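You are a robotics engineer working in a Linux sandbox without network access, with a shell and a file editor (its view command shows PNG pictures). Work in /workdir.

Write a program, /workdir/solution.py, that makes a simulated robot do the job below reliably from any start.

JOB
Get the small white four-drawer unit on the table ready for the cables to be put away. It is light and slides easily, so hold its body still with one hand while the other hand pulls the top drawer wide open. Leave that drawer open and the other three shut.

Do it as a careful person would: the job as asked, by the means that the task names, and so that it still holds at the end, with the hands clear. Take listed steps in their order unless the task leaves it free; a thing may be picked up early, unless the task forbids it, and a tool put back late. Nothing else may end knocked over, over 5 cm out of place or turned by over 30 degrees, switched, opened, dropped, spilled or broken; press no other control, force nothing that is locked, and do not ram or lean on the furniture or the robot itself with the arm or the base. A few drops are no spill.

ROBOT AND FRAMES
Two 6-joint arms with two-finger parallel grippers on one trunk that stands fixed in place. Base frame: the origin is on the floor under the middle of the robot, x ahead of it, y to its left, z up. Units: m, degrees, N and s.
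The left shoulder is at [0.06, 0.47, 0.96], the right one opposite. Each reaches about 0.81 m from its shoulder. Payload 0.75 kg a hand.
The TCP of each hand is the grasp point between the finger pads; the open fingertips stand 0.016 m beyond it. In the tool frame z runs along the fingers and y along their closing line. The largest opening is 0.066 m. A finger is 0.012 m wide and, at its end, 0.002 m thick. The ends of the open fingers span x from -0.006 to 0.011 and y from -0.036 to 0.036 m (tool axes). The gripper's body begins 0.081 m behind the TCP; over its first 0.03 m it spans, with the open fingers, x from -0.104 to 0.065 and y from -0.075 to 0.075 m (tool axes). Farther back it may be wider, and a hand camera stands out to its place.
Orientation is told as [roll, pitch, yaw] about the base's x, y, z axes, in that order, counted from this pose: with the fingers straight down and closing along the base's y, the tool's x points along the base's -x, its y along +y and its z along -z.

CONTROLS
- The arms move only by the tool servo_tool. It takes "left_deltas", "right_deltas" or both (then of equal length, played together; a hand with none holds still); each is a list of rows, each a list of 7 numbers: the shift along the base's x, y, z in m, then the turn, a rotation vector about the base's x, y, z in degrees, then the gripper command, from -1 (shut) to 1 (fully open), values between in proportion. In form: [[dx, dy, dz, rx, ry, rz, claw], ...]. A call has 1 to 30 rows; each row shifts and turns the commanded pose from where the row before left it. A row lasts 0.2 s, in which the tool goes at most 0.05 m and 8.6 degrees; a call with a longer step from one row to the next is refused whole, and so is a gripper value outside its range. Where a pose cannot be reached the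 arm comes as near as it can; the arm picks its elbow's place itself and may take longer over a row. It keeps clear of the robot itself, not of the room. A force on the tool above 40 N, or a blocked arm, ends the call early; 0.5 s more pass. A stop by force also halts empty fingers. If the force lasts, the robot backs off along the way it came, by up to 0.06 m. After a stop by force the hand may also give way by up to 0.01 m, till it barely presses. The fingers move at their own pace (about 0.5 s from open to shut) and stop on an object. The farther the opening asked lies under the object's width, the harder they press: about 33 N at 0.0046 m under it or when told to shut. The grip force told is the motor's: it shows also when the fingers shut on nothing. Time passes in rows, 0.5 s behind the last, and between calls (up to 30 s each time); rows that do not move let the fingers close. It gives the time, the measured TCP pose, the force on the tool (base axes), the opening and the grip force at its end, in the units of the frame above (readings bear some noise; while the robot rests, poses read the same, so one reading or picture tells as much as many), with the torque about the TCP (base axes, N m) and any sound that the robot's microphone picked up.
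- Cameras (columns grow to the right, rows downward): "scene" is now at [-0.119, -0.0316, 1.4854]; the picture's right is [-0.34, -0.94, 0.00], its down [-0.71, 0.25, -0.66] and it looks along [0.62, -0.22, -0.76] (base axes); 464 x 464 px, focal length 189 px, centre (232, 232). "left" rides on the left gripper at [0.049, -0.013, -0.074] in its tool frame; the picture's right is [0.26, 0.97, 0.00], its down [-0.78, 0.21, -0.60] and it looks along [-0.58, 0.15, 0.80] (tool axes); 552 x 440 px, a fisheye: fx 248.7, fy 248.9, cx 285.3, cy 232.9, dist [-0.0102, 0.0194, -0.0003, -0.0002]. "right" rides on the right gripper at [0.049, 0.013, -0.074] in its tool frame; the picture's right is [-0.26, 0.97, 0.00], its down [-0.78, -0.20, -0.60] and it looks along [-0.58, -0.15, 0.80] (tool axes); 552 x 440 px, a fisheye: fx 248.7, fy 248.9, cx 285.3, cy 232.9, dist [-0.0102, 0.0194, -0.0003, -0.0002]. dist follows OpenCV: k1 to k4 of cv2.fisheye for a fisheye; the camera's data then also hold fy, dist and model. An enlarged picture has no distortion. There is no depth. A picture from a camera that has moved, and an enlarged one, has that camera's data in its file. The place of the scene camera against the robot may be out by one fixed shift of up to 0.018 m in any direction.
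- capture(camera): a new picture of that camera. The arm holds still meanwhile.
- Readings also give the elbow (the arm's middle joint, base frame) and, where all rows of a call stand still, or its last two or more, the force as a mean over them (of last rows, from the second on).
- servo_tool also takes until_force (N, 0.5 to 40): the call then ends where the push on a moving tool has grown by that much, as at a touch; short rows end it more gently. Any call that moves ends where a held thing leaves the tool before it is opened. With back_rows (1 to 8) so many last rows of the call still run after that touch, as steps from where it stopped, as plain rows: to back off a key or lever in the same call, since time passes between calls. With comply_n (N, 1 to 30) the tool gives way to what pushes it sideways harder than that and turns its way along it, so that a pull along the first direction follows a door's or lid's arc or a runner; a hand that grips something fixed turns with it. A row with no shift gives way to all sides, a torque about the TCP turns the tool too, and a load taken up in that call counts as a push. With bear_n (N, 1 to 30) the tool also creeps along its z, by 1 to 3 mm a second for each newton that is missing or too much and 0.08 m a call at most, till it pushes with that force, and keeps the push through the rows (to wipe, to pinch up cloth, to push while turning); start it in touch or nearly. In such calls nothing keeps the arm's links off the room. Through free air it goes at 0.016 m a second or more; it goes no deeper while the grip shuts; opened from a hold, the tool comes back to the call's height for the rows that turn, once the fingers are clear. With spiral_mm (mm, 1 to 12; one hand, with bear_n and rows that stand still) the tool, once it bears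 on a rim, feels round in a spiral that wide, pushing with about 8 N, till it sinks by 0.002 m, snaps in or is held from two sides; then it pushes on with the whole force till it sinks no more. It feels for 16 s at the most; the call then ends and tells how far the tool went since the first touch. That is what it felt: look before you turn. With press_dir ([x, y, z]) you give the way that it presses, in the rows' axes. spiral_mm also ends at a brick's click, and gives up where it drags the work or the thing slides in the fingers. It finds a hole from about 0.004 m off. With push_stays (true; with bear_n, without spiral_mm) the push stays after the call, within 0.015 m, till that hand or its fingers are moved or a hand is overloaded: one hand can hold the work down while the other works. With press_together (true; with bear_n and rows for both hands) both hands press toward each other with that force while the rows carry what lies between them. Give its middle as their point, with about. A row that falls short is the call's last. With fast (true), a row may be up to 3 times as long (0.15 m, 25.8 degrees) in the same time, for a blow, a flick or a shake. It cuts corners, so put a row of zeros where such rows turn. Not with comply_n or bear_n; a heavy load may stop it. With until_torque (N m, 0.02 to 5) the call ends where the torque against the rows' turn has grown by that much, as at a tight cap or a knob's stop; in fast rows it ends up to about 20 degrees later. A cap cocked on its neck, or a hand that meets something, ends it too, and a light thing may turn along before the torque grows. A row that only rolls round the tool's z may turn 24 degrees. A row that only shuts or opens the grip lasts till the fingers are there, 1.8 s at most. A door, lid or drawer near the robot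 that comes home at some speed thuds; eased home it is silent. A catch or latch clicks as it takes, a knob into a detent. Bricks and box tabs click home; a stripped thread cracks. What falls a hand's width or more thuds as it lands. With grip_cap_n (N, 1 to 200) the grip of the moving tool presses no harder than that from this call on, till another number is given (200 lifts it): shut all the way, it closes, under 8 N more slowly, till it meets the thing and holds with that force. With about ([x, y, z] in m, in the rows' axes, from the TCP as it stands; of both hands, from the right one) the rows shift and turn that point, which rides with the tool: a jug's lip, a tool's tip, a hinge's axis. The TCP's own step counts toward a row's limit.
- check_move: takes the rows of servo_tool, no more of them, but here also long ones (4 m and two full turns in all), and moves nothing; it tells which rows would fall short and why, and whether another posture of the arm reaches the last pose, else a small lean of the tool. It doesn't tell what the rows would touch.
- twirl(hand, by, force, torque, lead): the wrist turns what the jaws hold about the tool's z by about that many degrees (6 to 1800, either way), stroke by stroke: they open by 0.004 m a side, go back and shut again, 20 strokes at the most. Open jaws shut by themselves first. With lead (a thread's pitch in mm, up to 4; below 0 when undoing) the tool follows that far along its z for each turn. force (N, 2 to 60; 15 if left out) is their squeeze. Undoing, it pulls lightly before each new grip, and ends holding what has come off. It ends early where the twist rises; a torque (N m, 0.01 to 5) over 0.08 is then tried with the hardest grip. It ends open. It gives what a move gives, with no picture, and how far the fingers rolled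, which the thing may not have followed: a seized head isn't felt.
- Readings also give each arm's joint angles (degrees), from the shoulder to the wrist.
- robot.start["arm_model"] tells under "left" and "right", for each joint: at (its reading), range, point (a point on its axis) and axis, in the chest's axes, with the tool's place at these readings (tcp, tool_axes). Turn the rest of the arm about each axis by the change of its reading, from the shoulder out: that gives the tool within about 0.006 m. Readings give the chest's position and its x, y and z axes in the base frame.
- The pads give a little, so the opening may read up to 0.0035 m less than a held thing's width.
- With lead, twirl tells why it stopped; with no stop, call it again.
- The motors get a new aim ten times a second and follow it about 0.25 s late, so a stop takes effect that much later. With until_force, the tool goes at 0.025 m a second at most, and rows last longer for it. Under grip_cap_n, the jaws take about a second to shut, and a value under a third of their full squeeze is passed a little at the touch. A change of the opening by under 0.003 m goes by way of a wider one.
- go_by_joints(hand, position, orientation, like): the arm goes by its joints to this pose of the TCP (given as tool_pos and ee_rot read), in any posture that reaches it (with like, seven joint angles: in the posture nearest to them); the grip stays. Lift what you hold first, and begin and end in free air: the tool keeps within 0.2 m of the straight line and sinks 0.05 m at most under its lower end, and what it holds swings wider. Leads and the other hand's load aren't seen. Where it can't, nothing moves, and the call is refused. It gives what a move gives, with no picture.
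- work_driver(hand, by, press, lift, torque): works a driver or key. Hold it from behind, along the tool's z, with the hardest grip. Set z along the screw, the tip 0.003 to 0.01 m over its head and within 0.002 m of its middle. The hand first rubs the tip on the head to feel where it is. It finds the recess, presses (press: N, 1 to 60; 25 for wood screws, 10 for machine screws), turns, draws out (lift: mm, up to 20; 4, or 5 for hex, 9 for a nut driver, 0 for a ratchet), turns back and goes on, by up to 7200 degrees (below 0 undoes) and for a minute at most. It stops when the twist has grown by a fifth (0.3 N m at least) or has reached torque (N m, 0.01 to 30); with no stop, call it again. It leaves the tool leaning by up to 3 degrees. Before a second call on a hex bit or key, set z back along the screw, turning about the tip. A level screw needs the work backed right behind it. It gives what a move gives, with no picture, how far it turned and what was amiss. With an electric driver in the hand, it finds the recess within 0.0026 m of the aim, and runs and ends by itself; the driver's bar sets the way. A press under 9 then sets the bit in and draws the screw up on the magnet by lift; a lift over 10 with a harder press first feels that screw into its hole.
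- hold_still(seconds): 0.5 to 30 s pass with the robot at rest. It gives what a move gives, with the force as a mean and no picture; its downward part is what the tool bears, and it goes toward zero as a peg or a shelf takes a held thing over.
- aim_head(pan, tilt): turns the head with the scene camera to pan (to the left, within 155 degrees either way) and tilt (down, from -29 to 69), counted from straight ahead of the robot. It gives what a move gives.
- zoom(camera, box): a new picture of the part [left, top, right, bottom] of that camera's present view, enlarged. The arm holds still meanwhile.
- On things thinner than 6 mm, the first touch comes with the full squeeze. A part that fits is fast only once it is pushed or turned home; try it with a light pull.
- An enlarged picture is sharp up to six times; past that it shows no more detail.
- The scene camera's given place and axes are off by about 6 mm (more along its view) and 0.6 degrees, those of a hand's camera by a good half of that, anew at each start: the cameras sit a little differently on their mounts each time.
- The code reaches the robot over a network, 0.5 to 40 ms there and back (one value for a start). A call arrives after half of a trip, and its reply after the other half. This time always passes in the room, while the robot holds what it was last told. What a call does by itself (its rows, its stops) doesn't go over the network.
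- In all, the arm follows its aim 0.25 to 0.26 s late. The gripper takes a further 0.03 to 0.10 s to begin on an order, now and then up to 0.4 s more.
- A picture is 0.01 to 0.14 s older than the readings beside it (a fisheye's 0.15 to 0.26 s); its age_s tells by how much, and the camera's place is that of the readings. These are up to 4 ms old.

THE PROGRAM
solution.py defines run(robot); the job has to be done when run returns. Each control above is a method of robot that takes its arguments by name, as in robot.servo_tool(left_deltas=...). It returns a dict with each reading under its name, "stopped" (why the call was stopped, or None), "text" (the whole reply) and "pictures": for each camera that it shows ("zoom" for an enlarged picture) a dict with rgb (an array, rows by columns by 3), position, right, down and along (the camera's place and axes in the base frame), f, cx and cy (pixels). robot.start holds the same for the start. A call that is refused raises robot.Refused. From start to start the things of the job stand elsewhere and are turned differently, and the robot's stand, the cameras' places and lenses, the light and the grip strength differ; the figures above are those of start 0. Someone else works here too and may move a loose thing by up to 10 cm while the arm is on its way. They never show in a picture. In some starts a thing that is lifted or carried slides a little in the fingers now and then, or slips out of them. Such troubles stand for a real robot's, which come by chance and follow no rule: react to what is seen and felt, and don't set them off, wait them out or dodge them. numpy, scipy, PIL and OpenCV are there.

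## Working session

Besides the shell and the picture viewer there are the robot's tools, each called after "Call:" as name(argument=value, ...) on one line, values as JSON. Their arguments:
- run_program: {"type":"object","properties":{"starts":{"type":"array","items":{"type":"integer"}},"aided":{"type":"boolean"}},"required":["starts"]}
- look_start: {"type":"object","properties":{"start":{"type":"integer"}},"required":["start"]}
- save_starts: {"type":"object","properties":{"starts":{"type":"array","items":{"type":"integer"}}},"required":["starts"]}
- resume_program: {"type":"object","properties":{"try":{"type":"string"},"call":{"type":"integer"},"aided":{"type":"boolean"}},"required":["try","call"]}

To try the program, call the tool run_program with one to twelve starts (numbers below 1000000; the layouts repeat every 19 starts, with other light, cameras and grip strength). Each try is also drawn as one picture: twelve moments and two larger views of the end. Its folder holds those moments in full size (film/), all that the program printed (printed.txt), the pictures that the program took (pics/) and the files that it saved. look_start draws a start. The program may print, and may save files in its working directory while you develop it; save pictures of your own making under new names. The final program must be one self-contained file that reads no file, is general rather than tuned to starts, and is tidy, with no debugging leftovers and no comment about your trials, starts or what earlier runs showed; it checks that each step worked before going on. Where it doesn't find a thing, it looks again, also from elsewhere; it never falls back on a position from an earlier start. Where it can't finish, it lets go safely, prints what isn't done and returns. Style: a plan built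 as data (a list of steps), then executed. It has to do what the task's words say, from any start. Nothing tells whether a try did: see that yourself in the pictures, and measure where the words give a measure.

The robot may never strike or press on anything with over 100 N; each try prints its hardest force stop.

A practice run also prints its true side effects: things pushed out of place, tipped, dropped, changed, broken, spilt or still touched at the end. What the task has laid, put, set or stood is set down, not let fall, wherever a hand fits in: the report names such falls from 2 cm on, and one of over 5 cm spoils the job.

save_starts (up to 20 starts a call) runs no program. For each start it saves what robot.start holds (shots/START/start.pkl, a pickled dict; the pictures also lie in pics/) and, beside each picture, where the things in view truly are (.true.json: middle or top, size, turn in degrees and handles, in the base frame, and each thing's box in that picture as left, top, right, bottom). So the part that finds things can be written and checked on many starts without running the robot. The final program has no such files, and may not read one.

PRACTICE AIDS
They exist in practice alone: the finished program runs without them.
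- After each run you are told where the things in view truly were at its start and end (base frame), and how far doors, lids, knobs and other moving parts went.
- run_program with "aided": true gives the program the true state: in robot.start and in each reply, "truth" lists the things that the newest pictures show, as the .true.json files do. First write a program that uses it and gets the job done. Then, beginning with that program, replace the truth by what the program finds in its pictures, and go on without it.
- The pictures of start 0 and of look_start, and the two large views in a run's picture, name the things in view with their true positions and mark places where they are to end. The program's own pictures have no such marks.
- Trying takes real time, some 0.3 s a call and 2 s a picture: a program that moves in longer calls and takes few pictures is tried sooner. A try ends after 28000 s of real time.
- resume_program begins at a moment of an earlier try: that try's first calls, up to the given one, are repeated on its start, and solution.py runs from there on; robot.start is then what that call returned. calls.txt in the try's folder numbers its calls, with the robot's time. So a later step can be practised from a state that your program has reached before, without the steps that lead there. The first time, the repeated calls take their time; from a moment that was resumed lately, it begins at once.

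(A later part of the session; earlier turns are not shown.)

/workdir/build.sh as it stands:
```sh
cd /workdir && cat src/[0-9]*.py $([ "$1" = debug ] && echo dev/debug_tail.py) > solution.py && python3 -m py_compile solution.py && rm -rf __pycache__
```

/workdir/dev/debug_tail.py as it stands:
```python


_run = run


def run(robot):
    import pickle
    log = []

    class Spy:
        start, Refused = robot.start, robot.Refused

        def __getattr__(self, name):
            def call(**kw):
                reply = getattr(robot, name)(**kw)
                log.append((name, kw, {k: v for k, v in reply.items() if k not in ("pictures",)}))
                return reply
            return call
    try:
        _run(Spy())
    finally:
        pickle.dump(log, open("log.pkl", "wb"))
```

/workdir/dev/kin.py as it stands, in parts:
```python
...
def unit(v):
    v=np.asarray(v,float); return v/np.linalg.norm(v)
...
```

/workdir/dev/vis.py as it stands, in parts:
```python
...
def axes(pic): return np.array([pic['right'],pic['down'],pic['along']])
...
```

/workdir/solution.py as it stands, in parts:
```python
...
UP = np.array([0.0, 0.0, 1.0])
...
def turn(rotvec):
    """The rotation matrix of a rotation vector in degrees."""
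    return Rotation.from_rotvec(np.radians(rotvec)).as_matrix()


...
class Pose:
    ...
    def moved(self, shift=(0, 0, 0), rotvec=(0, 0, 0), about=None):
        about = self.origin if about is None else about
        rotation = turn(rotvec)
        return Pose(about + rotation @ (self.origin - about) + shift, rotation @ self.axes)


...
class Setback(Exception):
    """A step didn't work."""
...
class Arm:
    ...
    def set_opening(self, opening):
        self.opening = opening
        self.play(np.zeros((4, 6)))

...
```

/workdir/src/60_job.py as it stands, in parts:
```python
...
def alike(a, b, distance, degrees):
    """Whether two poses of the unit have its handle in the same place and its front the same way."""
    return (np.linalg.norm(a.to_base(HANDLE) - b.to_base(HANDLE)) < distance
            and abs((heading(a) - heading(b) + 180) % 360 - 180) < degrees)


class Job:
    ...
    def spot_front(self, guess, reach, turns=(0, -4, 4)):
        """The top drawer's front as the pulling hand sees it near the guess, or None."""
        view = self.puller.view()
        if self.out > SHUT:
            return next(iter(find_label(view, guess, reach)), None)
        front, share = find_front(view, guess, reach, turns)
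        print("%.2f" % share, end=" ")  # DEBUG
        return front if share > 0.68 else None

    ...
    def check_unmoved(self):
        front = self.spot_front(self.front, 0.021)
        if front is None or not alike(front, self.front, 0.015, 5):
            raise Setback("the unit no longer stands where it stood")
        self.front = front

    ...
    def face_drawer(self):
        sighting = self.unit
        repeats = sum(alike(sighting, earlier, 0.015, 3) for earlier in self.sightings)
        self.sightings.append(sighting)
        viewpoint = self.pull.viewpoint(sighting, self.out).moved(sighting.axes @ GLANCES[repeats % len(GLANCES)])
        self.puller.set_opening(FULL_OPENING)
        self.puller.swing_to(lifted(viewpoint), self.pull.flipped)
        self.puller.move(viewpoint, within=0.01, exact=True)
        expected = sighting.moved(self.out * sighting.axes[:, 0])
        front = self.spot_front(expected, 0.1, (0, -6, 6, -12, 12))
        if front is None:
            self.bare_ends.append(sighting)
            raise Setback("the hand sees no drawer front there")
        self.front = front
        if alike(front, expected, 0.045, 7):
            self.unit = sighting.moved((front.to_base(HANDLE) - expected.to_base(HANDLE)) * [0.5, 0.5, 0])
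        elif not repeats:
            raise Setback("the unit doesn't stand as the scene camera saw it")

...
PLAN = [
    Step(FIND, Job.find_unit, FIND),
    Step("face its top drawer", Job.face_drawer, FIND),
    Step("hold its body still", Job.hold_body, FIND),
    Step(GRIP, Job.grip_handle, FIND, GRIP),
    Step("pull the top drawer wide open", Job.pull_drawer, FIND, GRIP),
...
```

View /workdir/dev/m.png

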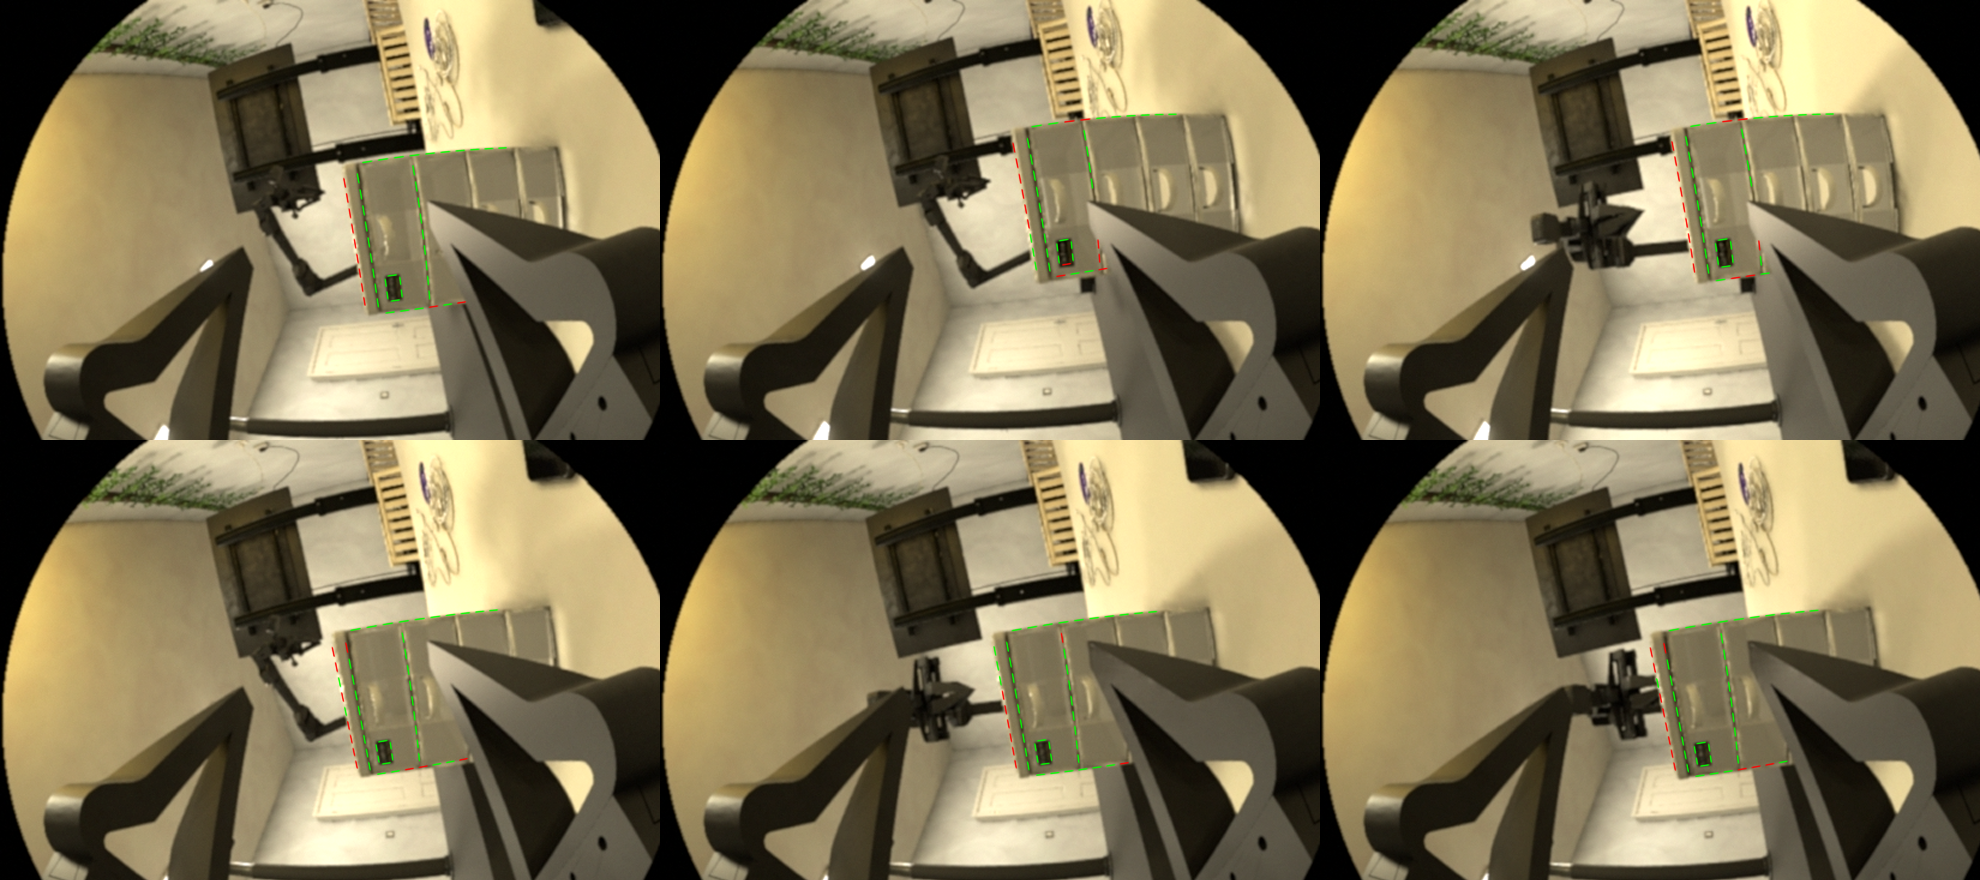

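```bash
cd /workdir && python3 - <<'EOF'
p='src/60_job.py'; s=open(p).read()
s=s.replace("return front if share > 0.68 else None","return front if share > 0.6 else None")
s=s.replace("alike(front, self.front, 0.015, 5)","alike(front, self.front, 0.02, 12)")
s=s.replace("alike(front, expected, 0.045, 7)","alike(front, expected, 0.045, 10)")
open(p,'w').write(s)
EOF
cat > dev/hooks.py <<'EOF'


# temporary fault injection
_once = set()


def first(name):
    fresh = name not in _once
    _once.add(name)
    return fresh


def wrap(name, after=None, before=None):
    i = [k for k, s in enumerate(PLAN) if s.action.__name__ == name][0]
    act = PLAN[i].action

    def action(job):
        if before:
            before(job)
        act(job)
        if after:
            after(job)
    action.__name__ = name
    PLAN[i] = PLAN[i]._replace(action=action)


def rng_of(job):
    return np.random.default_rng(int(job.rig.robot.start["pictures"]["scene"]["rgb"].sum()))


def hook_moved_early(job):
    if first("early"):
        r = rng_of(job); a = r.uniform(0, 360); d = r.uniform(0.04, 0.1); t = r.uniform(-15, 15)
        print("HOOK early", round(a), round(d, 3), round(t))
        job.unit = job.unit.moved(turn(UP * a) @ job.unit.axes[:, 0] * d, UP * t)


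def hook_moved_late(job):
    if first("late"):
        r = rng_of(job); a = r.uniform(0, 360); d = r.uniform(0.02, 0.1); t = r.uniform(-10, 10)
        print("HOOK late", round(a), round(d, 3), round(t))
        old = job.unit
        job.unit = old.moved(turn(UP * a) @ old.axes[:, 0] * d, UP * t)
        job.front = job.front.moved(job.unit.origin - old.origin, UP * t, old.origin)


def hook_slip(job):
    if first("slip"):
        at = rng_of(job).uniform(0.01, 0.135)
        print("HOOK slip at", round(at, 3))
        play, start = job.puller.play, job.puller.tool().origin

        def slipping(steps, **options):
            steps = list(steps)
            gone = np.linalg.norm(job.puller.tool().origin - start) + np.cumsum([np.linalg.norm(s[:3]) for s in steps])
            if gone[-1] < at:
                return play(steps, **options)
            job.puller.play = play
            k = int((gone < at).sum())
            play(steps[:k]); job.puller.set_opening(0.02)
            tool = job.puller.tool()
            extra = np.r_[-0.015 * tool.axes[:, 2], 0, 0, 0]
            play([extra / 3] * 3); job.puller.set_opening(0.0); play(steps[k:])
        job.puller.play = slipping


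def hook_short(job):
    global PULL_TO, WIDE_OPEN
    if first("short"):
        PULL_TO = rng_of(job).uniform(0.015, 0.115); WIDE_OPEN = 0.0
        print("HOOK short", round(PULL_TO, 3))


def hook_restore(job):
    global PULL_TO, WIDE_OPEN
    PULL_TO, WIDE_OPEN = 0.145, 0.125


def hook_abort(job):
    hook_restore(job)
    if first("abort"):
        raise Setback("injected")


EOF
cat > dev/hk.sh <<'EOF'
cd /workdir; sh build.sh debug; cat dev/hooks.py >> solution.py
case $1 in
early) echo 'wrap("find_unit", hook_moved_early)';;
late) echo 'wrap("face_drawer", hook_moved_late)';;
slip) echo 'wrap("pull_drawer", before=hook_slip)';;
short) echo 'wrap("pull_drawer", before=hook_short); wrap("clear_hands", hook_restore)';;
abort) echo 'wrap("pull_drawer", hook_abort, hook_short)';;
esac >> solution.py
python3 -m py_compile solution.py; rm -rf __pycache__
EOF
sh dev/hk.sh slip
```

```text
(no output)
```

Call:
run_program(starts=[1,3,4,7,13,16])

```text
start 1: the program ran to its end; ended at 92 s after 60 calls; force stops 0; side effects: none; picture: runs/014_start1/film.png
truly, at the start (base frame, m): mini drawer unit middle [0.409, 0.028, 0.864], turned 3.0 degrees; top mini drawer middle [0.41, 0.009, 0.927], slid to 0.0 (shut 0.0, open 0.15); second mini drawer middle [0.41, 0.009, 0.874], slid to 0.0 (shut 0.0, open 0.15); third mini drawer middle [0.41, 0.009, 0.822], slid to 0.0 (shut 0.0, open 0.15); bottom mini drawer middle [0.41, 0.009, 0.769], slid to 0.0 (shut 0.0, open 0.15)
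truly, at the end (base frame, m): mini drawer unit middle [0.408, 0.028, 0.864], turned 2.0 degrees; top mini drawer middle [0.415, -0.141, 0.927], slid to 0.1499 (shut 0.0, open 0.15)
truly, parts that move: top mini drawer slides from 0 (shut) to 150 (open) mm: 0 at the start, 0 to 150 on the way, 149.9 at the end; second mini drawer slides from 0 (shut) to 150 (open) mm: 0 at the start, 0 to 0.4 on the way, 0 at the end; third mini drawer slides from 0 (shut) to 150 (open) mm: 0 at the start, 0 to 0.6 on the way, 0 at the end; bottom mini drawer slides from 0 (shut) to 150 (open) mm: 0 at the start, 0 to 0.6 on the way, 0 at the end
s0.86 unit [0.395 0.014] -86.8 right 0 (-0.02, 0) 30
0.91 0.95 0.94 0.89 0.88 0.87 w88 HOOK slip at 0.103
w88 w88 w90 out 158 s0.85 lip 0.14600000000000007 [-1.  0.  0.] Done: the top drawer stands about 0.15 m open.

start 3: the program ran to its end; ended at 114 s after 76 calls; force stops 0; side effects: none; picture: runs/014_start3/film.png
truly, at the start (base frame, m): mini drawer unit middle [0.491, 0.012, 0.864], turned -104.0 degrees; top mini drawer middle [0.473, 0.017, 0.927], slid to 0.0 (shut 0.0, open 0.15); second mini drawer middle [0.473, 0.017, 0.874], slid to 0.0 (shut 0.0, open 0.15); third mini drawer middle [0.473, 0.017, 0.822], slid to 0.0 (shut 0.0, open 0.15); beige cable usb-a plug middle [0.503, 0.288, 0.754], turned 132.0 degrees; bottom mini drawer middle [0.473, 0.017, 0.769], slid to 0.0 (shut 0.0, open 0.15); beige cable usb-c plug middle [0.577, 0.303, 0.753], turned -104.0 degrees; beige cable middle [0.594, 0.216, 0.753]; grey cable middle [0.489, 0.429, 0.753]; ivory cable middle [0.552, 0.398, 0.752]; thick white cable usb-a plug middle [0.619, 0.219, 0.754], turned -88.0 degrees; ivory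 cable usb-a plug middle [0.639, 0.298, 0.754], turned -106.0 degrees; thick white cable middle [0.654, 0.234, 0.754]
truly, at the end (base frame, m): mini drawer unit middle [0.491, 0.011, 0.864], turned -105.0 degrees; top mini drawer middle [0.328, 0.054, 0.927], slid to 0.15 (shut 0.0, open 0.15); grey cable middle [0.489, 0.429, 0.753]
truly, parts that move: top mini drawer slides from 0 (shut) to 150 (open) mm: 0 at the start, 0 to 150 on the way, 150 at the end; second mini drawer slides from 0 (shut) to 150 (open) mm: 0 at the start, 0 to 0.1 on the way, 0.1 at the end; third mini drawer slides from 0 (shut) to 150 (open) mm: 0 at the start, 0 to 0.2 on the way, 0.1 at the end; bottom mini drawer slides from 0 (shut) to 150 (open) mm: 0 at the start, 0 to 0.4 on the way, 0.3 at the end
s0.78 unit [0.475 0.005] 165.3 left -15 (0, 0.03) 40
0.92 0.95 0.95 0.89 0.94 0.97 w92 HOOK slip at 0.075
w92 w0 Couldn't pull the top drawer wide open: the fingers aren't on the handle, they read 0.000 m.
w74 w74 w73 out 152 s0.67 lip 0.14500000000000007 [ 5. -2.  0.] Done: the top drawer stands about 0.15 m open.

start 4: the program ran to its end; ended at 111 s after 73 calls; force stops 0; side effects: none; picture: runs/014_start4/film.png
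truly, at the start (base frame, m): mini drawer unit middle [0.459, -0.013, 0.864], turned 39.0 degrees; top mini drawer middle [0.471, -0.027, 0.927], slid to 0.0 (shut 0.0, open 0.15); second mini drawer middle [0.471, -0.027, 0.874], slid to 0.0 (shut 0.0, open 0.15); third mini drawer middle [0.471, -0.027, 0.822], slid to 0.0 (shut 0.0, open 0.15); bottom mini drawer middle [0.471, -0.027, 0.769], slid to 0.0 (shut 0.0, open 0.15); beige cable middle [0.594, 0.216, 0.753]; thick white cable usb-a plug middle [0.619, 0.219, 0.754], turned -88.0 degrees; beige cable usb-c plug middle [0.577, 0.303, 0.753], turned -104.0 degrees; black phone middle [0.644, -0.23, 0.754], turned 82.0 degrees
truly, at the end (base frame, m): mini drawer unit middle [0.459, -0.014, 0.864], turned 39.0 degrees; top mini drawer middle [0.565, -0.143, 0.927], slid to 0.1484 (shut 0.0, open 0.15); grey cable middle [0.489, 0.429, 0.753]
truly, parts that move: top mini drawer slides from 0 (shut) to 150 (open) mm: 0 at the start, 0 to 148.4 on the way, 148.4 at the end; second mini drawer slides from 0 (shut) to 150 (open) mm: 0 at the start, 0 to 0.2 on the way, 0.2 at the end; third mini drawer slides from 0 (shut) to 150 (open) mm: 0 at the start, 0 to 0.4 on the way, 0.4 at the end; bottom mini drawer slides from 0 (shut) to 150 (open) mm: 0 at the start, 0 to 0.6 on the way, -0 at the end; station power switch turns from -12 (shut) to 12 (open) degrees: -12 at the start, -12 to -12 on the way, -12 at the end
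s0.84 unit [ 0.458 -0.02 ] -50.7 right -50 (-0.06, 0) 30
0.95 0.96 0.95 0.97 0.89 0.88 w88 HOOK slip at 0.117
w88 w88 w0 Couldn't pull the top drawer wide open: the fingers aren't on the handle, they read 0.000 m.
w92 w92 out 143 s0.86 lip 0.14600000000000007 [-0. -1.  0.] Done: the top drawer stands about 0.15 m open.

start 7: the program ran to its end; ended at 110 s after 69 calls; force stops 0; side effects: none; picture: runs/014_start7/film.png
truly, at the start (base frame, m): mini drawer unit middle [0.453, 0.012, 0.864], turned 163.0 degrees; top mini drawer middle [0.458, 0.03, 0.927], slid to 0.0 (shut 0.0, open 0.15); second mini drawer middle [0.458, 0.03, 0.874], slid to 0.0 (shut 0.0, open 0.15); third mini drawer middle [0.458, 0.03, 0.822], slid to 0.0 (shut 0.0, open 0.15); bottom mini drawer middle [0.458, 0.03, 0.769], slid to 0.0 (shut 0.0, open 0.15); beige cable usb-a plug middle [0.503, 0.338, 0.754], turned 132.0 degrees; grey cable middle [0.489, 0.479, 0.753]; beige cable usb-c plug middle [0.577, 0.353, 0.753], turned -104.0 degrees; ivory cable middle [0.552, 0.448, 0.752]; beige cable middle [0.594, 0.266, 0.753]
truly, at the end (base frame, m): mini drawer unit middle [0.451, 0.013, 0.864], turned 163.0 degrees; top mini drawer middle [0.498, 0.168, 0.927], slid to 0.1433 (shut 0.0, open 0.15); grey cable middle [0.489, 0.479, 0.753]
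truly, parts that move: top mini drawer slides from 0 (shut) to 150 (open) mm: 0 at the start, 0 to 143.3 on the way, 143.3 at the end; second mini drawer slides from 0 (shut) to 150 (open) mm: 0 at the start, 0 to 0.1 on the way, 0.1 at the end; third mini drawer slides from 0 (shut) to 150 (open) mm: 0 at the start, 0 to 0.4 on the way, 0.4 at the end; bottom mini drawer slides from 0 (shut) to 150 (open) mm: 0 at the start, 0 to 0.6 on the way, 0.6 at the end
s0.75 unit [0.449 0.035] 73.7 left 30 (-0.04, 0) 40
0.84 0.84 0.86 0.87 0.93 w93 HOOK slip at 0.121
w93 w92 w2 Couldn't pull the top drawer wide open: the fingers aren't on the handle, they read 0.000 m.
w92 w91 out 141 s0.80 lip 0.13700000000000007 [-2.  1.  0.] Done: the top drawer stands about 0.14 m open.

start 13: the program ran to its end; ended at 111 s after 74 calls; force stops 0; side effects: none; picture: runs/014_start13/film.png
truly, at the start (base frame, m): mini drawer unit middle [0.414, -0.065, 0.864], turned -31.0 degrees; top mini drawer middle [0.404, -0.081, 0.927], slid to 0.0 (shut 0.0, open 0.15); grey cable middle [0.539, 0.429, 0.753]; thin white cable middle [0.56, 0.557, 0.752]; thin white cable usb-c plug middle [0.527, 0.608, 0.753], turned 4.0 degrees; grey cable usb-a plug middle [0.566, 0.571, 0.754], turned -88.0 degrees; ivory cable middle [0.602, 0.398, 0.752]; second mini drawer middle [0.404, -0.081, 0.874], slid to 0.0 (shut 0.0, open 0.15); ivory cable usb-c plug middle [0.631, 0.549, 0.753], turned 27.0 degrees; third mini drawer middle [0.404, -0.081, 0.822], slid to 0.0 (shut 0.0, open 0.15); grey cable usb-c plug middle [0.677, 0.479, 0.753], turned 131.0 degrees; beige cable usb-c plug middle [0.627, 0.303, 0.753], turned -104.0 degrees; thick white cable usb-c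 plug middle [0.647, 0.33, 0.753], turned -42.0 degrees; thin white cable usb-a plug middle [0.711, 0.575, 0.754], turned 177.0 degrees; ivory cable usb-a plug middle [0.689, 0.298, 0.754], turned -106.0 degrees; bottom mini drawer middle [0.404, -0.081, 0.769], slid to 0.0 (shut 0.0, open 0.15)
truly, at the end (base frame, m): mini drawer unit middle [0.414, -0.064, 0.864], turned -30.0 degrees; top mini drawer middle [0.331, -0.209, 0.927], slid to 0.1479 (shut 0.0, open 0.15)
truly, parts that move: top mini drawer slides from 0 (shut) to 150 (open) mm: 0 at the start, 0 to 147.9 on the way, 147.9 at the end; second mini drawer slides from 0 (shut) to 150 (open) mm: 0 at the start, 0 to 0 on the way, 0 at the end; third mini drawer slides from 0 (shut) to 150 (open) mm: 0 at the start, 0 to 0 on the way, 0 at the end; bottom mini drawer slides from 0 (shut) to 150 (open) mm: 0 at the start, 0 to 0.2 on the way, 0.1 at the end
s0.83 unit [ 0.416 -0.066] -120.9 right 20 (-0.02, -0.03) 40
0.88 0.91 0.88 0.90 0.92 0.94 w91 HOOK slip at 0.122
w91 w91 w0 Couldn't pull the top drawer wide open: the fingers aren't on the handle, they read 0.000 m.
w82 w78 out 155 s0.85 lip 0.14400000000000007 [0. 1. 0.] Done: the top drawer stands about 0.14 m open.

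start 16: the program ran to its end; ended at 109 s after 72 calls; force stops 0; side effects: none; picture: runs/014_start16/film.png
truly, at the start (base frame, m): mini drawer unit middle [0.404, 0.057, 0.864], turned -91.0 degrees; top mini drawer middle [0.385, 0.057, 0.927], slid to 0.0 (shut 0.0, open 0.15); second mini drawer middle [0.385, 0.057, 0.874], slid to 0.0 (shut 0.0, open 0.15); third mini drawer middle [0.385, 0.057, 0.822], slid to 0.0 (shut 0.0, open 0.15); bottom mini drawer middle [0.385, 0.057, 0.769], slid to 0.0 (shut 0.0, open 0.15); beige cable usb-a plug middle [0.504, 0.338, 0.754], turned 132.0 degrees; beige cable middle [0.594, 0.266, 0.753]; beige cable usb-c plug middle [0.577, 0.353, 0.753], turned -104.0 degrees; thick white cable usb-a plug middle [0.619, 0.269, 0.754], turned -88.0 degrees; thick white cable usb-c plug middle [0.597, 0.38, 0.753], turned -42.0 degrees; grey cable middle [0.489, 0.479, 0.753]; ivory cable middle [0.552, 0.447, 0.752]; thick white cable middle [0.654, 0.284, 0.754]; ivory cable usb-a plug middle [0.639, 0.348, 0.754], turned -106.0 degrees
truly, at the end (base frame, m): mini drawer unit middle [0.404, 0.057, 0.864], turned -91.0 degrees; top mini drawer middle [0.237, 0.06, 0.927], slid to 0.1483 (shut 0.0, open 0.15); grey cable middle [0.489, 0.479, 0.753]
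truly, parts that move: top mini drawer slides from 0 (shut) to 150 (open) mm: 0 at the start, 0 to 148.3 on the way, 148.3 at the end; second mini drawer slides from 0 (shut) to 150 (open) mm: 0 at the start, 0 to 0.2 on the way, 0.2 at the end; third mini drawer slides from 0 (shut) to 150 (open) mm: 0 at the start, 0 to 0.5 on the way, 0.5 at the end; bottom mini drawer slides from 0 (shut) to 150 (open) mm: 0 at the start, 0 to 0.4 on the way, 0.4 at the end
s0.92 unit [0.39  0.066] 179.0 left -35 (0, 0.03) 40
0.92 0.88 0.91 0.90 0.90 w91 HOOK slip at 0.051
w0 Couldn't pull the top drawer wide open: the fingers aren't on the handle, they read 0.000 m.
w92 w92 w95 w95 out 152 s0.79 lip 0.15000000000000008 [-0.  0.  0.] Done: the top drawer stands about 0.15 m open.
```

```bash
cd /workdir && sh dev/hk.sh late
```

```text
(no output)
```

Call:
run_program(starts=[2,5,6,8,9,10])

```text
start 2: the program ran to its end; ended at 88 s after 56 calls; force stops 0; side effects: none; picture: runs/015_start2/film.png
truly, at the start (base frame, m): mini drawer unit middle [0.499, 0.042, 0.864], turned -109.0 degrees; top mini drawer middle [0.481, 0.048, 0.927], slid to 0.0 (shut 0.0, open 0.15); second mini drawer middle [0.481, 0.048, 0.874], slid to 0.0 (shut 0.0, open 0.15); third mini drawer middle [0.481, 0.048, 0.822], slid to 0.0 (shut 0.0, open 0.15); bottom mini drawer middle [0.481, 0.048, 0.769], slid to 0.0 (shut 0.0, open 0.15)
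truly, at the end (base frame, m): mini drawer unit middle [0.497, 0.038, 0.864], turned -107.0 degrees; top mini drawer middle [0.342, 0.085, 0.927], slid to 0.1429 (shut 0.0, open 0.15); grey cable middle [0.489, 0.529, 0.753]
truly, parts that move: top mini drawer slides from 0 (shut) to 150 (open) mm: 0 at the start, 0 to 142.9 on the way, 142.9 at the end; second mini drawer slides from 0 (shut) to 150 (open) mm: 0 at the start, 0 to 0 on the way, 0 at the end; third mini drawer slides from 0 (shut) to 150 (open) mm: 0 at the start, 0 to 0.1 on the way, 0.1 at the end; bottom mini drawer slides from 0 (shut) to 150 (open) mm: 0 at the start, 0 to 0.1 on the way, 0.1 at the end
s0.72 unit [0.496 0.032] 159.3 left 0 (0, 0.03) 48
0.90 HOOK late 269 0.031 7
0.92 0.94 0.96 0.97 0.97 w86 w86 w86 w86 out 147 s0.73 lip 0.14900000000000008 [2. 1. 0.] Done: the top drawer stands about 0.15 m open.

start 5: the program ran to its end; ended at 125 s after 72 calls; force stops 0; side effects: none; picture: runs/015_start5/film.png
truly, at the start (base frame, m): mini drawer unit middle [0.629, 0.032, 0.864], turned -35.0 degrees; top mini drawer middle [0.618, 0.017, 0.927], slid to 0.0 (shut 0.0, open 0.15); second mini drawer middle [0.618, 0.017, 0.874], slid to 0.0 (shut 0.0, open 0.15); third mini drawer middle [0.618, 0.017, 0.822], slid to 0.0 (shut 0.0, open 0.15); beige cable usb-a plug middle [0.503, 0.338, 0.754], turned 132.0 degrees; beige cable middle [0.594, 0.266, 0.753]; bottom mini drawer middle [0.618, 0.017, 0.769], slid to 0.0 (shut 0.0, open 0.15); black phone middle [0.644, -0.18, 0.754], turned 82.0 degrees; thick white cable usb-a plug middle [0.619, 0.269, 0.754], turned -88.0 degrees; blue phone middle [0.653, -0.27, 0.754], turned 94.0 degrees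; beige cable usb-c plug middle [0.577, 0.353, 0.753], turned -104.0 degrees; power bank middle [0.637, -0.377, 0.757], turned 88.0 degrees
truly, at the end (base frame, m): mini drawer unit middle [0.629, 0.032, 0.864], turned -35.0 degrees; top mini drawer middle [0.532, -0.106, 0.927], slid to 0.15 (shut 0.0, open 0.15); grey cable middle [0.489, 0.479, 0.753]
truly, parts that move: top mini drawer slides from 0 (shut) to 150 (open) mm: 0 at the start, 0 to 150 on the way, 150 at the end; second mini drawer slides from 0 (shut) to 150 (open) mm: 0 at the start, 0 to 0.1 on the way, 0.1 at the end; third mini drawer slides from 0 (shut) to 150 (open) mm: 0 at the start, 0 to 0.2 on the way, 0.2 at the end; bottom mini drawer slides from 0 (shut) to 150 (open) mm: 0 at the start, 0 to 0.5 on the way, 0.5 at the end; station power switch turns from -12 (shut) to 12 (open) degrees: -12 at the start, -12 to -12 on the way, -12 at the end
s0.84 unit [0.642 0.028] -125.3 right 0 (-0.02, -0.03) 55
0.92 HOOK late 117 0.092 0
Couldn't hold its body still: the left hand stays 0.049 m short of its aim.
s0.83 unit [0.642 0.028] -125.3 right 0 (-0.02, -0.03) 55
0.98 0.99 0.99 0.97 0.90 w94 w93 w94 w95 out 147 s0.86 lip 0.1600000000000001 [ 0. -0.  0.] Done: the top drawer stands about 0.15 m open.

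start 6: the program ran to its end; ended at 119 s after 69 calls; force stops 0; side effects: none; picture: runs/015_start6/film.png
truly, at the start (base frame, m): mini drawer unit middle [0.369, 0.09, 0.864], turned 47.0 degrees; top mini drawer middle [0.383, 0.077, 0.927], slid to 0.0 (shut 0.0, open 0.15); second mini drawer middle [0.383, 0.077, 0.874], slid to 0.0 (shut 0.0, open 0.15); third mini drawer middle [0.383, 0.077, 0.822], slid to 0.0 (shut 0.0, open 0.15); bottom mini drawer middle [0.383, 0.077, 0.769], slid to 0.0 (shut 0.0, open 0.15)
truly, at the end (base frame, m): mini drawer unit middle [0.369, 0.088, 0.864], turned 46.0 degrees; top mini drawer middle [0.485, -0.023, 0.927], slid to 0.1415 (shut 0.0, open 0.15)
truly, parts that move: top mini drawer slides from 0 (shut) to 150 (open) mm: 0 at the start, 0 to 141.5 on the way, 141.5 at the end; second mini drawer slides from 0 (shut) to 150 (open) mm: 0 at the start, 0 to 0.1 on the way, 0.1 at the end; third mini drawer slides from 0 (shut) to 150 (open) mm: 0 at the start, 0 to 0.1 on the way, -0 at the end; bottom mini drawer slides from 0 (shut) to 150 (open) mm: 0 at the start, 0 to 0.1 on the way, -0 at the end
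s0.89 unit [0.376 0.098] -43.8 right -45 (-0.02, 0) 15
0.95 HOOK late 137 0.041 -8
0.93 Couldn't hold its body still: the unit no longer stands where it stood.
s0.89 unit [0.376 0.098] -43.8 right -45 (-0.02, 0) 15
0.87 0.93 0.93 0.97 1.00 w101 w101 w103 w103 out 146 s0.91 lip 0.13500000000000006 [-0. -1.  0.] Done: the top drawer stands about 0.14 m open.

start 8: the program ran to its end; ended at 118 s after 70 calls; force stops 0; side effects: none; picture: runs/015_start8/film.png
truly, at the start (base frame, m): mini drawer unit middle [0.435, 0.033, 0.864], turned 172.0 degrees; top mini drawer middle [0.438, 0.052, 0.927], slid to 0.0 (shut 0.0, open 0.15); second mini drawer middle [0.438, 0.052, 0.874], slid to 0.0 (shut 0.0, open 0.15); third mini drawer middle [0.438, 0.052, 0.822], slid to 0.0 (shut 0.0, open 0.15); bottom mini drawer middle [0.438, 0.052, 0.769], slid to 0.0 (shut 0.0, open 0.15)
truly, at the end (base frame, m): mini drawer unit middle [0.436, 0.034, 0.864], turned 172.0 degrees; top mini drawer middle [0.457, 0.195, 0.927], slid to 0.1434 (shut 0.0, open 0.15)
truly, parts that move: top mini drawer slides from 0 (shut) to 150 (open) mm: 0 at the start, 0 to 143.4 on the way, 143.4 at the end; second mini drawer slides from 0 (shut) to 150 (open) mm: 0 at the start, 0 to 0 on the way, 0 at the end; third mini drawer slides from 0 (shut) to 150 (open) mm: 0 at the start, 0 to 0.2 on the way, 0.1 at the end; bottom mini drawer slides from 0 (shut) to 150 (open) mm: 0 at the start, 0 to 0.5 on the way, 0.1 at the end
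s0.84 unit [0.442 0.042] 82.7 left 0 (-0.04, 0) 40
0.90 HOOK late 308 0.096 7
0.00 Couldn't hold its body still: the unit no longer stands where it stood.
s0.84 unit [0.442 0.042] 82.6 left 0 (-0.04, 0) 40
0.84 0.90 0.91 0.96 0.93 w87 w87 w87 w87 out 145 s0.82 lip 0.14300000000000007 [0. 1. 0.] Done: the top drawer stands about 0.14 m open.

start 9: the program ran to its end; ended at 124 s after 74 calls; force stops 0; side effects: none; picture: runs/015_start9/film.png
truly, at the start (base frame, m): mini drawer unit middle [0.574, 0.029, 0.864], turned 23.0 degrees; top mini drawer middle [0.581, 0.012, 0.927], slid to 0.0 (shut 0.0, open 0.15); thin white cable usb-c plug middle [0.527, 0.658, 0.753], turned 4.0 degrees; thin white cable middle [0.56, 0.607, 0.752]; grey cable usb-a plug middle [0.566, 0.621, 0.754], turned -88.0 degrees; second mini drawer middle [0.581, 0.012, 0.874], slid to 0.0 (shut 0.0, open 0.15); third mini drawer middle [0.581, 0.012, 0.822], slid to 0.0 (shut 0.0, open 0.15); grey cable middle [0.539, 0.479, 0.753]; ivory cable usb-c plug middle [0.631, 0.599, 0.753], turned 27.0 degrees; bottom mini drawer middle [0.581, 0.012, 0.769], slid to 0.0 (shut 0.0, open 0.15); ivory cable middle [0.602, 0.448, 0.752]
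truly, at the end (base frame, m): mini drawer unit middle [0.574, 0.03, 0.864], turned 24.0 degrees; top mini drawer middle [0.639, -0.12, 0.927], slid to 0.1447 (shut 0.0, open 0.15)
truly, parts that move: top mini drawer slides from 0 (shut) to 150 (open) mm: 0 at the start, 0 to 144.7 on the way, 144.7 at the end; second mini drawer slides from 0 (shut) to 150 (open) mm: 0 at the start, 0 to 0 on the way, 0 at the end; third mini drawer slides from 0 (shut) to 150 (open) mm: 0 at the start, 0 to 0.1 on the way, 0 at the end; bottom mini drawer slides from 0 (shut) to 150 (open) mm: 0 at the start, 0 to 0.3 on the way, 0 at the end; station power switch turns from -12 (shut) to 12 (open) degrees: -12 at the start, -12 to -12 on the way, -12 at the end
s0.89 unit [0.585 0.036] -67.1 right -50 (-0.06, -0.03) 40
0.92 HOOK late 250 0.023 -2
0.00 Couldn't hold its body still: the unit no longer stands where it stood.
s0.90 unit [0.585 0.036] -67.1 right -50 (-0.06, -0.03) 40
0.96 0.94 0.94 0.96 0.85 0.89 w91 w90 w90 w90 out 146 s0.89 lip 0.14300000000000007 [-0.  1.  0.] Done: the top drawer stands about 0.14 m open.

start 10: the program ran to its end; ended at 114 s after 74 calls; force stops 0; side effects: none; picture: runs/015_start10/film.png
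truly, at the start (base frame, m): mini drawer unit middle [0.343, -0.08, 0.864], turned 168.0 degrees; top mini drawer middle [0.347, -0.062, 0.927], slid to 0.0 (shut 0.0, open 0.15); second mini drawer middle [0.347, -0.062, 0.874], slid to 0.0 (shut 0.0, open 0.15); third mini drawer middle [0.347, -0.062, 0.822], slid to 0.0 (shut 0.0, open 0.15); bottom mini drawer middle [0.347, -0.062, 0.769], slid to 0.0 (shut 0.0, open 0.15); beige cable usb-a plug middle [0.503, 0.288, 0.754], turned 132.0 degrees; beige cable middle [0.594, 0.216, 0.753]; beige cable usb-c plug middle [0.577, 0.303, 0.753], turned -104.0 degrees; thick white cable usb-a plug middle [0.619, 0.219, 0.754], turned -88.0 degrees
truly, at the end (base frame, m): mini drawer unit middle [0.343, -0.079, 0.864], turned 168.0 degrees; top mini drawer middle [0.376, 0.082, 0.927], slid to 0.1463 (shut 0.0, open 0.15); grey cable middle [0.489, 0.429, 0.753]
truly, parts that move: top mini drawer slides from 0 (shut) to 150 (open) mm: 0 at the start, 0 to 146.3 on the way, 146.3 at the end; second mini drawer slides from 0 (shut) to 150 (open) mm: 0 at the start, 0 to 0.1 on the way, 0.1 at the end; third mini drawer slides from 0 (shut) to 150 (open) mm: 0 at the start, 0 to 0.4 on the way, 0.4 at the end; bottom mini drawer slides from 0 (shut) to 150 (open) mm: 0 at the start, 0 to 0.5 on the way, 0.4 at the end
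s0.86 unit [ 0.335 -0.085] 78.2 left 0 (-0.02, 0) 15
0.92 HOOK late 240 0.095 1
0.00 Couldn't hold its body still: the unit no longer stands where it stood.
s0.87 unit [ 0.335 -0.085] 78.2 left 0 (-0.02, 0) 15
0.94 0.93 0.94 0.91 0.94 0.92 w90 w90 w90 w90 out 142 s0.84 lip 0.14300000000000007 [-1.  1.  0.] Done: the top drawer stands about 0.14 m open.
```

```bash
cd /workdir && sh dev/hk.sh early
```

```text
(no output)
```

Call:
run_program(starts=[11,12,14,15,17,18])

```text
start 11: the program ran to its end; ended at 95 s after 55 calls; force stops 0; side effects: none; picture: runs/016_start11/film.png
truly, at the start (base frame, m): mini drawer unit middle [0.464, 0.004, 0.864], turned -111.0 degrees; top mini drawer middle [0.446, 0.01, 0.927], slid to 0.0 (shut 0.0, open 0.15); second mini drawer middle [0.446, 0.01, 0.874], slid to 0.0 (shut 0.0, open 0.15); third mini drawer middle [0.446, 0.01, 0.822], slid to 0.0 (shut 0.0, open 0.15); bottom mini drawer middle [0.446, 0.01, 0.769], slid to 0.0 (shut 0.0, open 0.15); beige cable usb-a plug middle [0.503, 0.338, 0.754], turned 132.0 degrees; beige cable middle [0.594, 0.266, 0.753]; beige cable usb-c plug middle [0.577, 0.353, 0.753], turned -104.0 degrees; thick white cable usb-a plug middle [0.619, 0.269, 0.754], turned -88.0 degrees; thick white cable middle [0.654, 0.284, 0.754]; grey cable middle [0.489, 0.479, 0.753]; ivory cable middle [0.552, 0.448, 0.752]; ivory cable usb-a plug middle [0.639, 0.348, 0.754], turned -106.0 degrees; black phone middle [0.644, -0.18, 0.754], turned 82.0 degrees
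truly, at the end (base frame, m): mini drawer unit middle [0.465, 0.004, 0.864], turned -111.0 degrees; top mini drawer middle [0.31, 0.064, 0.927], slid to 0.1472 (shut 0.0, open 0.15); grey cable middle [0.489, 0.479, 0.753]
truly, parts that move: top mini drawer slides from 0 (shut) to 150 (open) mm: 0 at the start, 0 to 147.2 on the way, 147.2 at the end; second mini drawer slides from 0 (shut) to 150 (open) mm: 0 at the start, 0 to 0 on the way, 0 at the end; third mini drawer slides from 0 (shut) to 150 (open) mm: 0 at the start, 0 to 0.1 on the way, 0.1 at the end; bottom mini drawer slides from 0 (shut) to 150 (open) mm: 0 at the start, 0 to 0.9 on the way, 0.9 at the end
s0.80 unit [0.466 0.002] 159.1 left -10 (-0.02, 0.03) 40
HOOK early 249 0.047 1
0.92 0.92 0.90 0.91 0.86 0.90 w90 w90 w90 w90 out 143 s0.75 lip 0.15200000000000008 [-28. -36.   0.] Done: the top drawer stands about 0.15 m open.

start 12: the program ran to its end; ended at 108 s after 69 calls; force stops 0; side effects: none; picture: runs/016_start12/film.png
truly, at the start (base frame, m): mini drawer unit middle [0.335, 0.005, 0.864], turned 166.0 degrees; top mini drawer middle [0.34, 0.023, 0.927], slid to 0.0 (shut 0.0, open 0.15); second mini drawer middle [0.34, 0.023, 0.874], slid to 0.0 (shut 0.0, open 0.15); third mini drawer middle [0.34, 0.023, 0.822], slid to 0.0 (shut 0.0, open 0.15); bottom mini drawer middle [0.34, 0.023, 0.769], slid to 0.0 (shut 0.0, open 0.15); beige cable usb-a plug middle [0.504, 0.388, 0.754], turned 132.0 degrees; beige cable middle [0.594, 0.316, 0.753]; beige cable usb-c plug middle [0.577, 0.403, 0.753], turned -104.0 degrees; thick white cable usb-a plug middle [0.619, 0.319, 0.754], turned -88.0 degrees; thick white cable usb-c plug middle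 [0.597, 0.43, 0.753], turned -42.0 degrees; thick white cable middle [0.654, 0.334, 0.754]; grey cable middle [0.489, 0.529, 0.753]; ivory cable middle [0.552, 0.497, 0.752]; ivory cable usb-a plug middle [0.639, 0.398, 0.754], turned -106.0 degrees
truly, at the end (base frame, m): mini drawer unit middle [0.335, 0.006, 0.864], turned 167.0 degrees; top mini drawer middle [0.374, 0.166, 0.927], slid to 0.1458 (shut 0.0, open 0.15); grey cable middle [0.489, 0.529, 0.753]; beige cable usb-a plug middle [0.504, 0.388, 0.754], turned 132.0 degrees
truly, parts that move: top mini drawer slides from 0 (shut) to 150 (open) mm: 0 at the start, 0 to 145.8 on the way, 145.8 at the end; second mini drawer slides from 0 (shut) to 150 (open) mm: 0 at the start, 0 to 0.1 on the way, 0.1 at the end; third mini drawer slides from 0 (shut) to 150 (open) mm: 0 at the start, 0 to 0.1 on the way, 0.1 at the end; bottom mini drawer slides from 0 (shut) to 150 (open) mm: 0 at the start, 0 to 0.1 on the way, -0 at the end
s0.87 unit [0.321 0.006] 76.2 left 0 (-0.04, 0) 15
HOOK early 74 0.099 -11
0.88 Couldn't face its top drawer: the unit doesn't stand as the scene camera saw it.
s0.87 unit [0.321 0.006] 76.2 left 0 (-0.04, 0) 15
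0.95 0.95 0.95 0.91 0.99 0.99 w87 w87 w87 w87 out 147 s0.88 lip 0.14200000000000007 [-0.  1.  0.] Done: the top drawer stands about 0.14 m open.

start 14: the program ran to its end; ended at 107 s after 67 calls; force stops 0; side effects: none; picture: runs/016_start14/film.png
truly, at the start (base frame, m): mini drawer unit middle [0.541, 0.004, 0.864], turned 176.0 degrees; top mini drawer middle [0.543, 0.023, 0.927], slid to 0.0 (shut 0.0, open 0.15); second mini drawer middle [0.543, 0.023, 0.874], slid to 0.0 (shut 0.0, open 0.15); third mini drawer middle [0.543, 0.023, 0.822], slid to 0.0 (shut 0.0, open 0.15); beige cable usb-a plug middle [0.504, 0.338, 0.754], turned 132.0 degrees
truly, at the end (base frame, m): mini drawer unit middle [0.542, 0.005, 0.864], turned 176.0 degrees; top mini drawer middle [0.554, 0.169, 0.927], slid to 0.1459 (shut 0.0, open 0.15); grey cable middle [0.489, 0.479, 0.753]; beige cable usb-a plug middle [0.504, 0.338, 0.754], turned 132.0 degrees
truly, parts that move: top mini drawer slides from 0 (shut) to 150 (open) mm: 0 at the start, 0 to 145.9 on the way, 145.9 at the end; second mini drawer slides from 0 (shut) to 150 (open) mm: 0 at the start, 0 to 0.1 on the way, 0.1 at the end; third mini drawer slides from 0 (shut) to 150 (open) mm: 0 at the start, 0 to 0.4 on the way, 0.4 at the end; bottom mini drawer slides from 0 (shut) to 150 (open) mm: 0 at the start, 0 to 0.6 on the way, 0.2 at the end
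s0.75 unit [ 0.539 -0.011] 85.8 left 0 (-0.04, 0.03) 40
HOOK early 162 0.079 -6
0.71 Couldn't face its top drawer: the unit doesn't stand as the scene camera saw it.
s0.76 unit [ 0.539 -0.011] 86.0 left 0 (-0.04, 0.03) 40
0.91 0.90 0.89 0.94 0.99 w89 w89 w89 w89 out 144 s0.74 lip 0.14100000000000007 [1. 1. 0.] Done: the top drawer stands about 0.14 m open.

start 15: the program ran to its end; ended at 121 s after 68 calls; force stops 0; side effects: none; picture: runs/016_start15/film.png
truly, at the start (base frame, m): mini drawer unit middle [0.569, -0.001, 0.864], turned -113.0 degrees; top mini drawer middle [0.552, 0.006, 0.927], slid to 0.0 (shut 0.0, open 0.15); beige cable usb-a plug middle [0.503, 0.288, 0.754], turned 132.0 degrees; second mini drawer middle [0.552, 0.006, 0.874], slid to 0.0 (shut 0.0, open 0.15); beige cable usb-c plug middle [0.577, 0.303, 0.753], turned -104.0 degrees; grey cable middle [0.489, 0.429, 0.753]; third mini drawer middle [0.552, 0.006, 0.822], slid to 0.0 (shut 0.0, open 0.15); beige cable middle [0.594, 0.216, 0.753]; ivory cable middle [0.552, 0.398, 0.752]; thick white cable usb-c plug middle [0.597, 0.33, 0.753], turned -42.0 degrees; thick white cable usb-a plug middle [0.619, 0.219, 0.754], turned -88.0 degrees; bottom mini drawer middle [0.552, 0.006, 0.769], slid to 0.0 (shut 0.0, open 0.15); ivory cable usb-a plug middle [0.639, 0.298, 0.754], turned -106.0 degrees; thick white cable middle [0.654, 0.234, 0.754]; thin white cable middle [0.51, 0.557, 0.752]
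truly, at the end (base frame, m): mini drawer unit middle [0.569, -0.001, 0.864], turned -114.0 degrees; top mini drawer middle [0.418, 0.064, 0.927], slid to 0.1455 (shut 0.0, open 0.15); grey cable middle [0.489, 0.429, 0.753]
truly, parts that move: top mini drawer slides from 0 (shut) to 150 (open) mm: 0 at the start, 0 to 145.5 on the way, 145.5 at the end; second mini drawer slides from 0 (shut) to 150 (open) mm: 0 at the start, 0 to 0 on the way, 0 at the end; third mini drawer slides from 0 (shut) to 150 (open) mm: 0 at the start, 0 to 0.1 on the way, 0.1 at the end; bottom mini drawer slides from 0 (shut) to 150 (open) mm: 0 at the start, 0 to 0.2 on the way, 0.2 at the end
s0.78 unit [0.558 0.002] 156.7 left 0 (0.03, 0.03) 48
HOOK early 110 0.062 0
0.88 Couldn't face its top drawer: the unit doesn't stand as the scene camera saw it.
s0.72 unit [0.551 0.005] 156.7 left 0 (0.03, 0.03) 48
0.91 0.92 0.92 0.90 0.91 w89 w89 w89 w89 out 144 s0.73 lip 0.14200000000000007 [ 4. -5.  0.] Done: the top drawer stands about 0.14 m open.

start 17: the program ran to its end; ended at 112 s after 69 calls; force stops 0; side effects: none; picture: runs/016_start17/film.png
truly, at the start (base frame, m): mini drawer unit middle [0.406, -0.16, 0.864], turned -165.0 degrees; top mini drawer middle [0.402, -0.142, 0.927], slid to 0.0 (shut 0.0, open 0.15); second mini drawer middle [0.402, -0.142, 0.874], slid to 0.0 (shut 0.0, open 0.15); third mini drawer middle [0.402, -0.142, 0.822], slid to 0.0 (shut 0.0, open 0.15); bottom mini drawer middle [0.402, -0.142, 0.769], slid to 0.0 (shut 0.0, open 0.15); beige cable usb-a plug middle [0.553, 0.288, 0.754], turned 132.0 degrees; black phone middle [0.694, -0.23, 0.754], turned 82.0 degrees; blue phone middle [0.703, -0.32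, 0.754], turned 94.0 degrees; beige cable middle [0.644, 0.216, 0.753]
truly, at the end (base frame, m): mini drawer unit middle [0.406, -0.158, 0.864], turned -165.0 degrees; top mini drawer middle [0.363, 0.005, 0.927], slid to 0.15 (shut 0.0, open 0.15); second mini drawer middle [0.401, -0.14, 0.874], slid to 0.0001 (shut 0.0, open 0.15)
truly, parts that move: top mini drawer slides from 0 (shut) to 150 (open) mm: 0 at the start, 0 to 150 on the way, 150 at the end; second mini drawer slides from 0 (shut) to 150 (open) mm: 0 at the start, 0 to 0.1 on the way, 0.1 at the end; third mini drawer slides from 0 (shut) to 150 (open) mm: 0 at the start, 0 to 0.2 on the way, 0.2 at the end; bottom mini drawer slides from 0 (shut) to 150 (open) mm: 0 at the start, 0 to 0.5 on the way, 0.5 at the end
s0.96 unit [ 0.403 -0.165] 105.3 left 0 (-0.02, 0) 15
HOOK early 121 0.098 -15
0.00 Couldn't face its top drawer: the hand sees no drawer front there.
s0.95 unit [ 0.403 -0.164] 105.2 left 0 (-0.02, 0) 15
0.87 0.87 0.90 0.95 0.98 w88 w88 w88 w88 out 153 s0.89 lip 0.14900000000000008 [0. 0. 0.] Done: the top drawer stands about 0.15 m open.

start 18: the program ran to its end; ended at 117 s after 68 calls; force stops 0; side effects: none; picture: runs/016_start18/film.png
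truly, at the start (base frame, m): mini drawer unit middle [0.529, 0.028, 0.864], turned -93.0 degrees; top mini drawer middle [0.51, 0.029, 0.927], slid to 0.0 (shut 0.0, open 0.15); second mini drawer middle [0.51, 0.029, 0.874], slid to 0.0 (shut 0.0, open 0.15); beige cable usb-a plug middle [0.503, 0.338, 0.754], turned 132.0 degrees; third mini drawer middle [0.51, 0.029, 0.822], slid to 0.0 (shut 0.0, open 0.15); beige cable middle [0.594, 0.266, 0.753]; beige cable usb-c plug middle [0.577, 0.353, 0.753], turned -104.0 degrees; thick white cable usb-a plug middle [0.619, 0.269, 0.754], turned -88.0 degrees; bottom mini drawer middle [0.51, 0.029, 0.769], slid to 0.0 (shut 0.0, open 0.15); thick white cable usb-c plug middle [0.597, 0.38, 0.753], turned -42.0 degrees; grey cable middle [0.489, 0.479, 0.753]; ivory cable middle [0.552, 0.448, 0.752]; thick white cable middle [0.654, 0.284, 0.754]; ivory cable usb-a plug middle [0.639, 0.348, 0.754], turned -106.0 degrees
truly, at the end (base frame, m): mini drawer unit middle [0.529, 0.028, 0.864], turned -93.0 degrees; top mini drawer middle [0.364, 0.037, 0.927], slid to 0.1463 (shut 0.0, open 0.15); grey cable middle [0.489, 0.479, 0.753]
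truly, parts that move: top mini drawer slides from 0 (shut) to 150 (open) mm: 0 at the start, 0 to 146.3 on the way, 146.3 at the end; second mini drawer slides from 0 (shut) to 150 (open) mm: 0 at the start, 0 to 0 on the way, 0 at the end; third mini drawer slides from 0 (shut) to 150 (open) mm: 0 at the start, 0 to 0.1 on the way, 0.1 at the end; bottom mini drawer slides from 0 (shut) to 150 (open) mm: 0 at the start, 0 to 0.3 on the way, 0.3 at the end
s0.98 unit [0.539 0.019] 177.5 left -30 (0.03, 0.03) 48
HOOK early 309 0.06 -13
0.81 Couldn't face its top drawer: the unit doesn't stand as the scene camera saw it.
s0.98 unit [0.539 0.019] 177.5 left -25 (0.03, 0.03) 48
0.91 0.93 0.91 0.97 0.94 w93 w92 w92 w92 out 151 s0.82 lip 0.14900000000000008 [-0.  0.  0.] Done: the top drawer stands about 0.15 m open.
```

```bash
cd /workdir && sh dev/hk.sh abort
```

```text
(no output)
```

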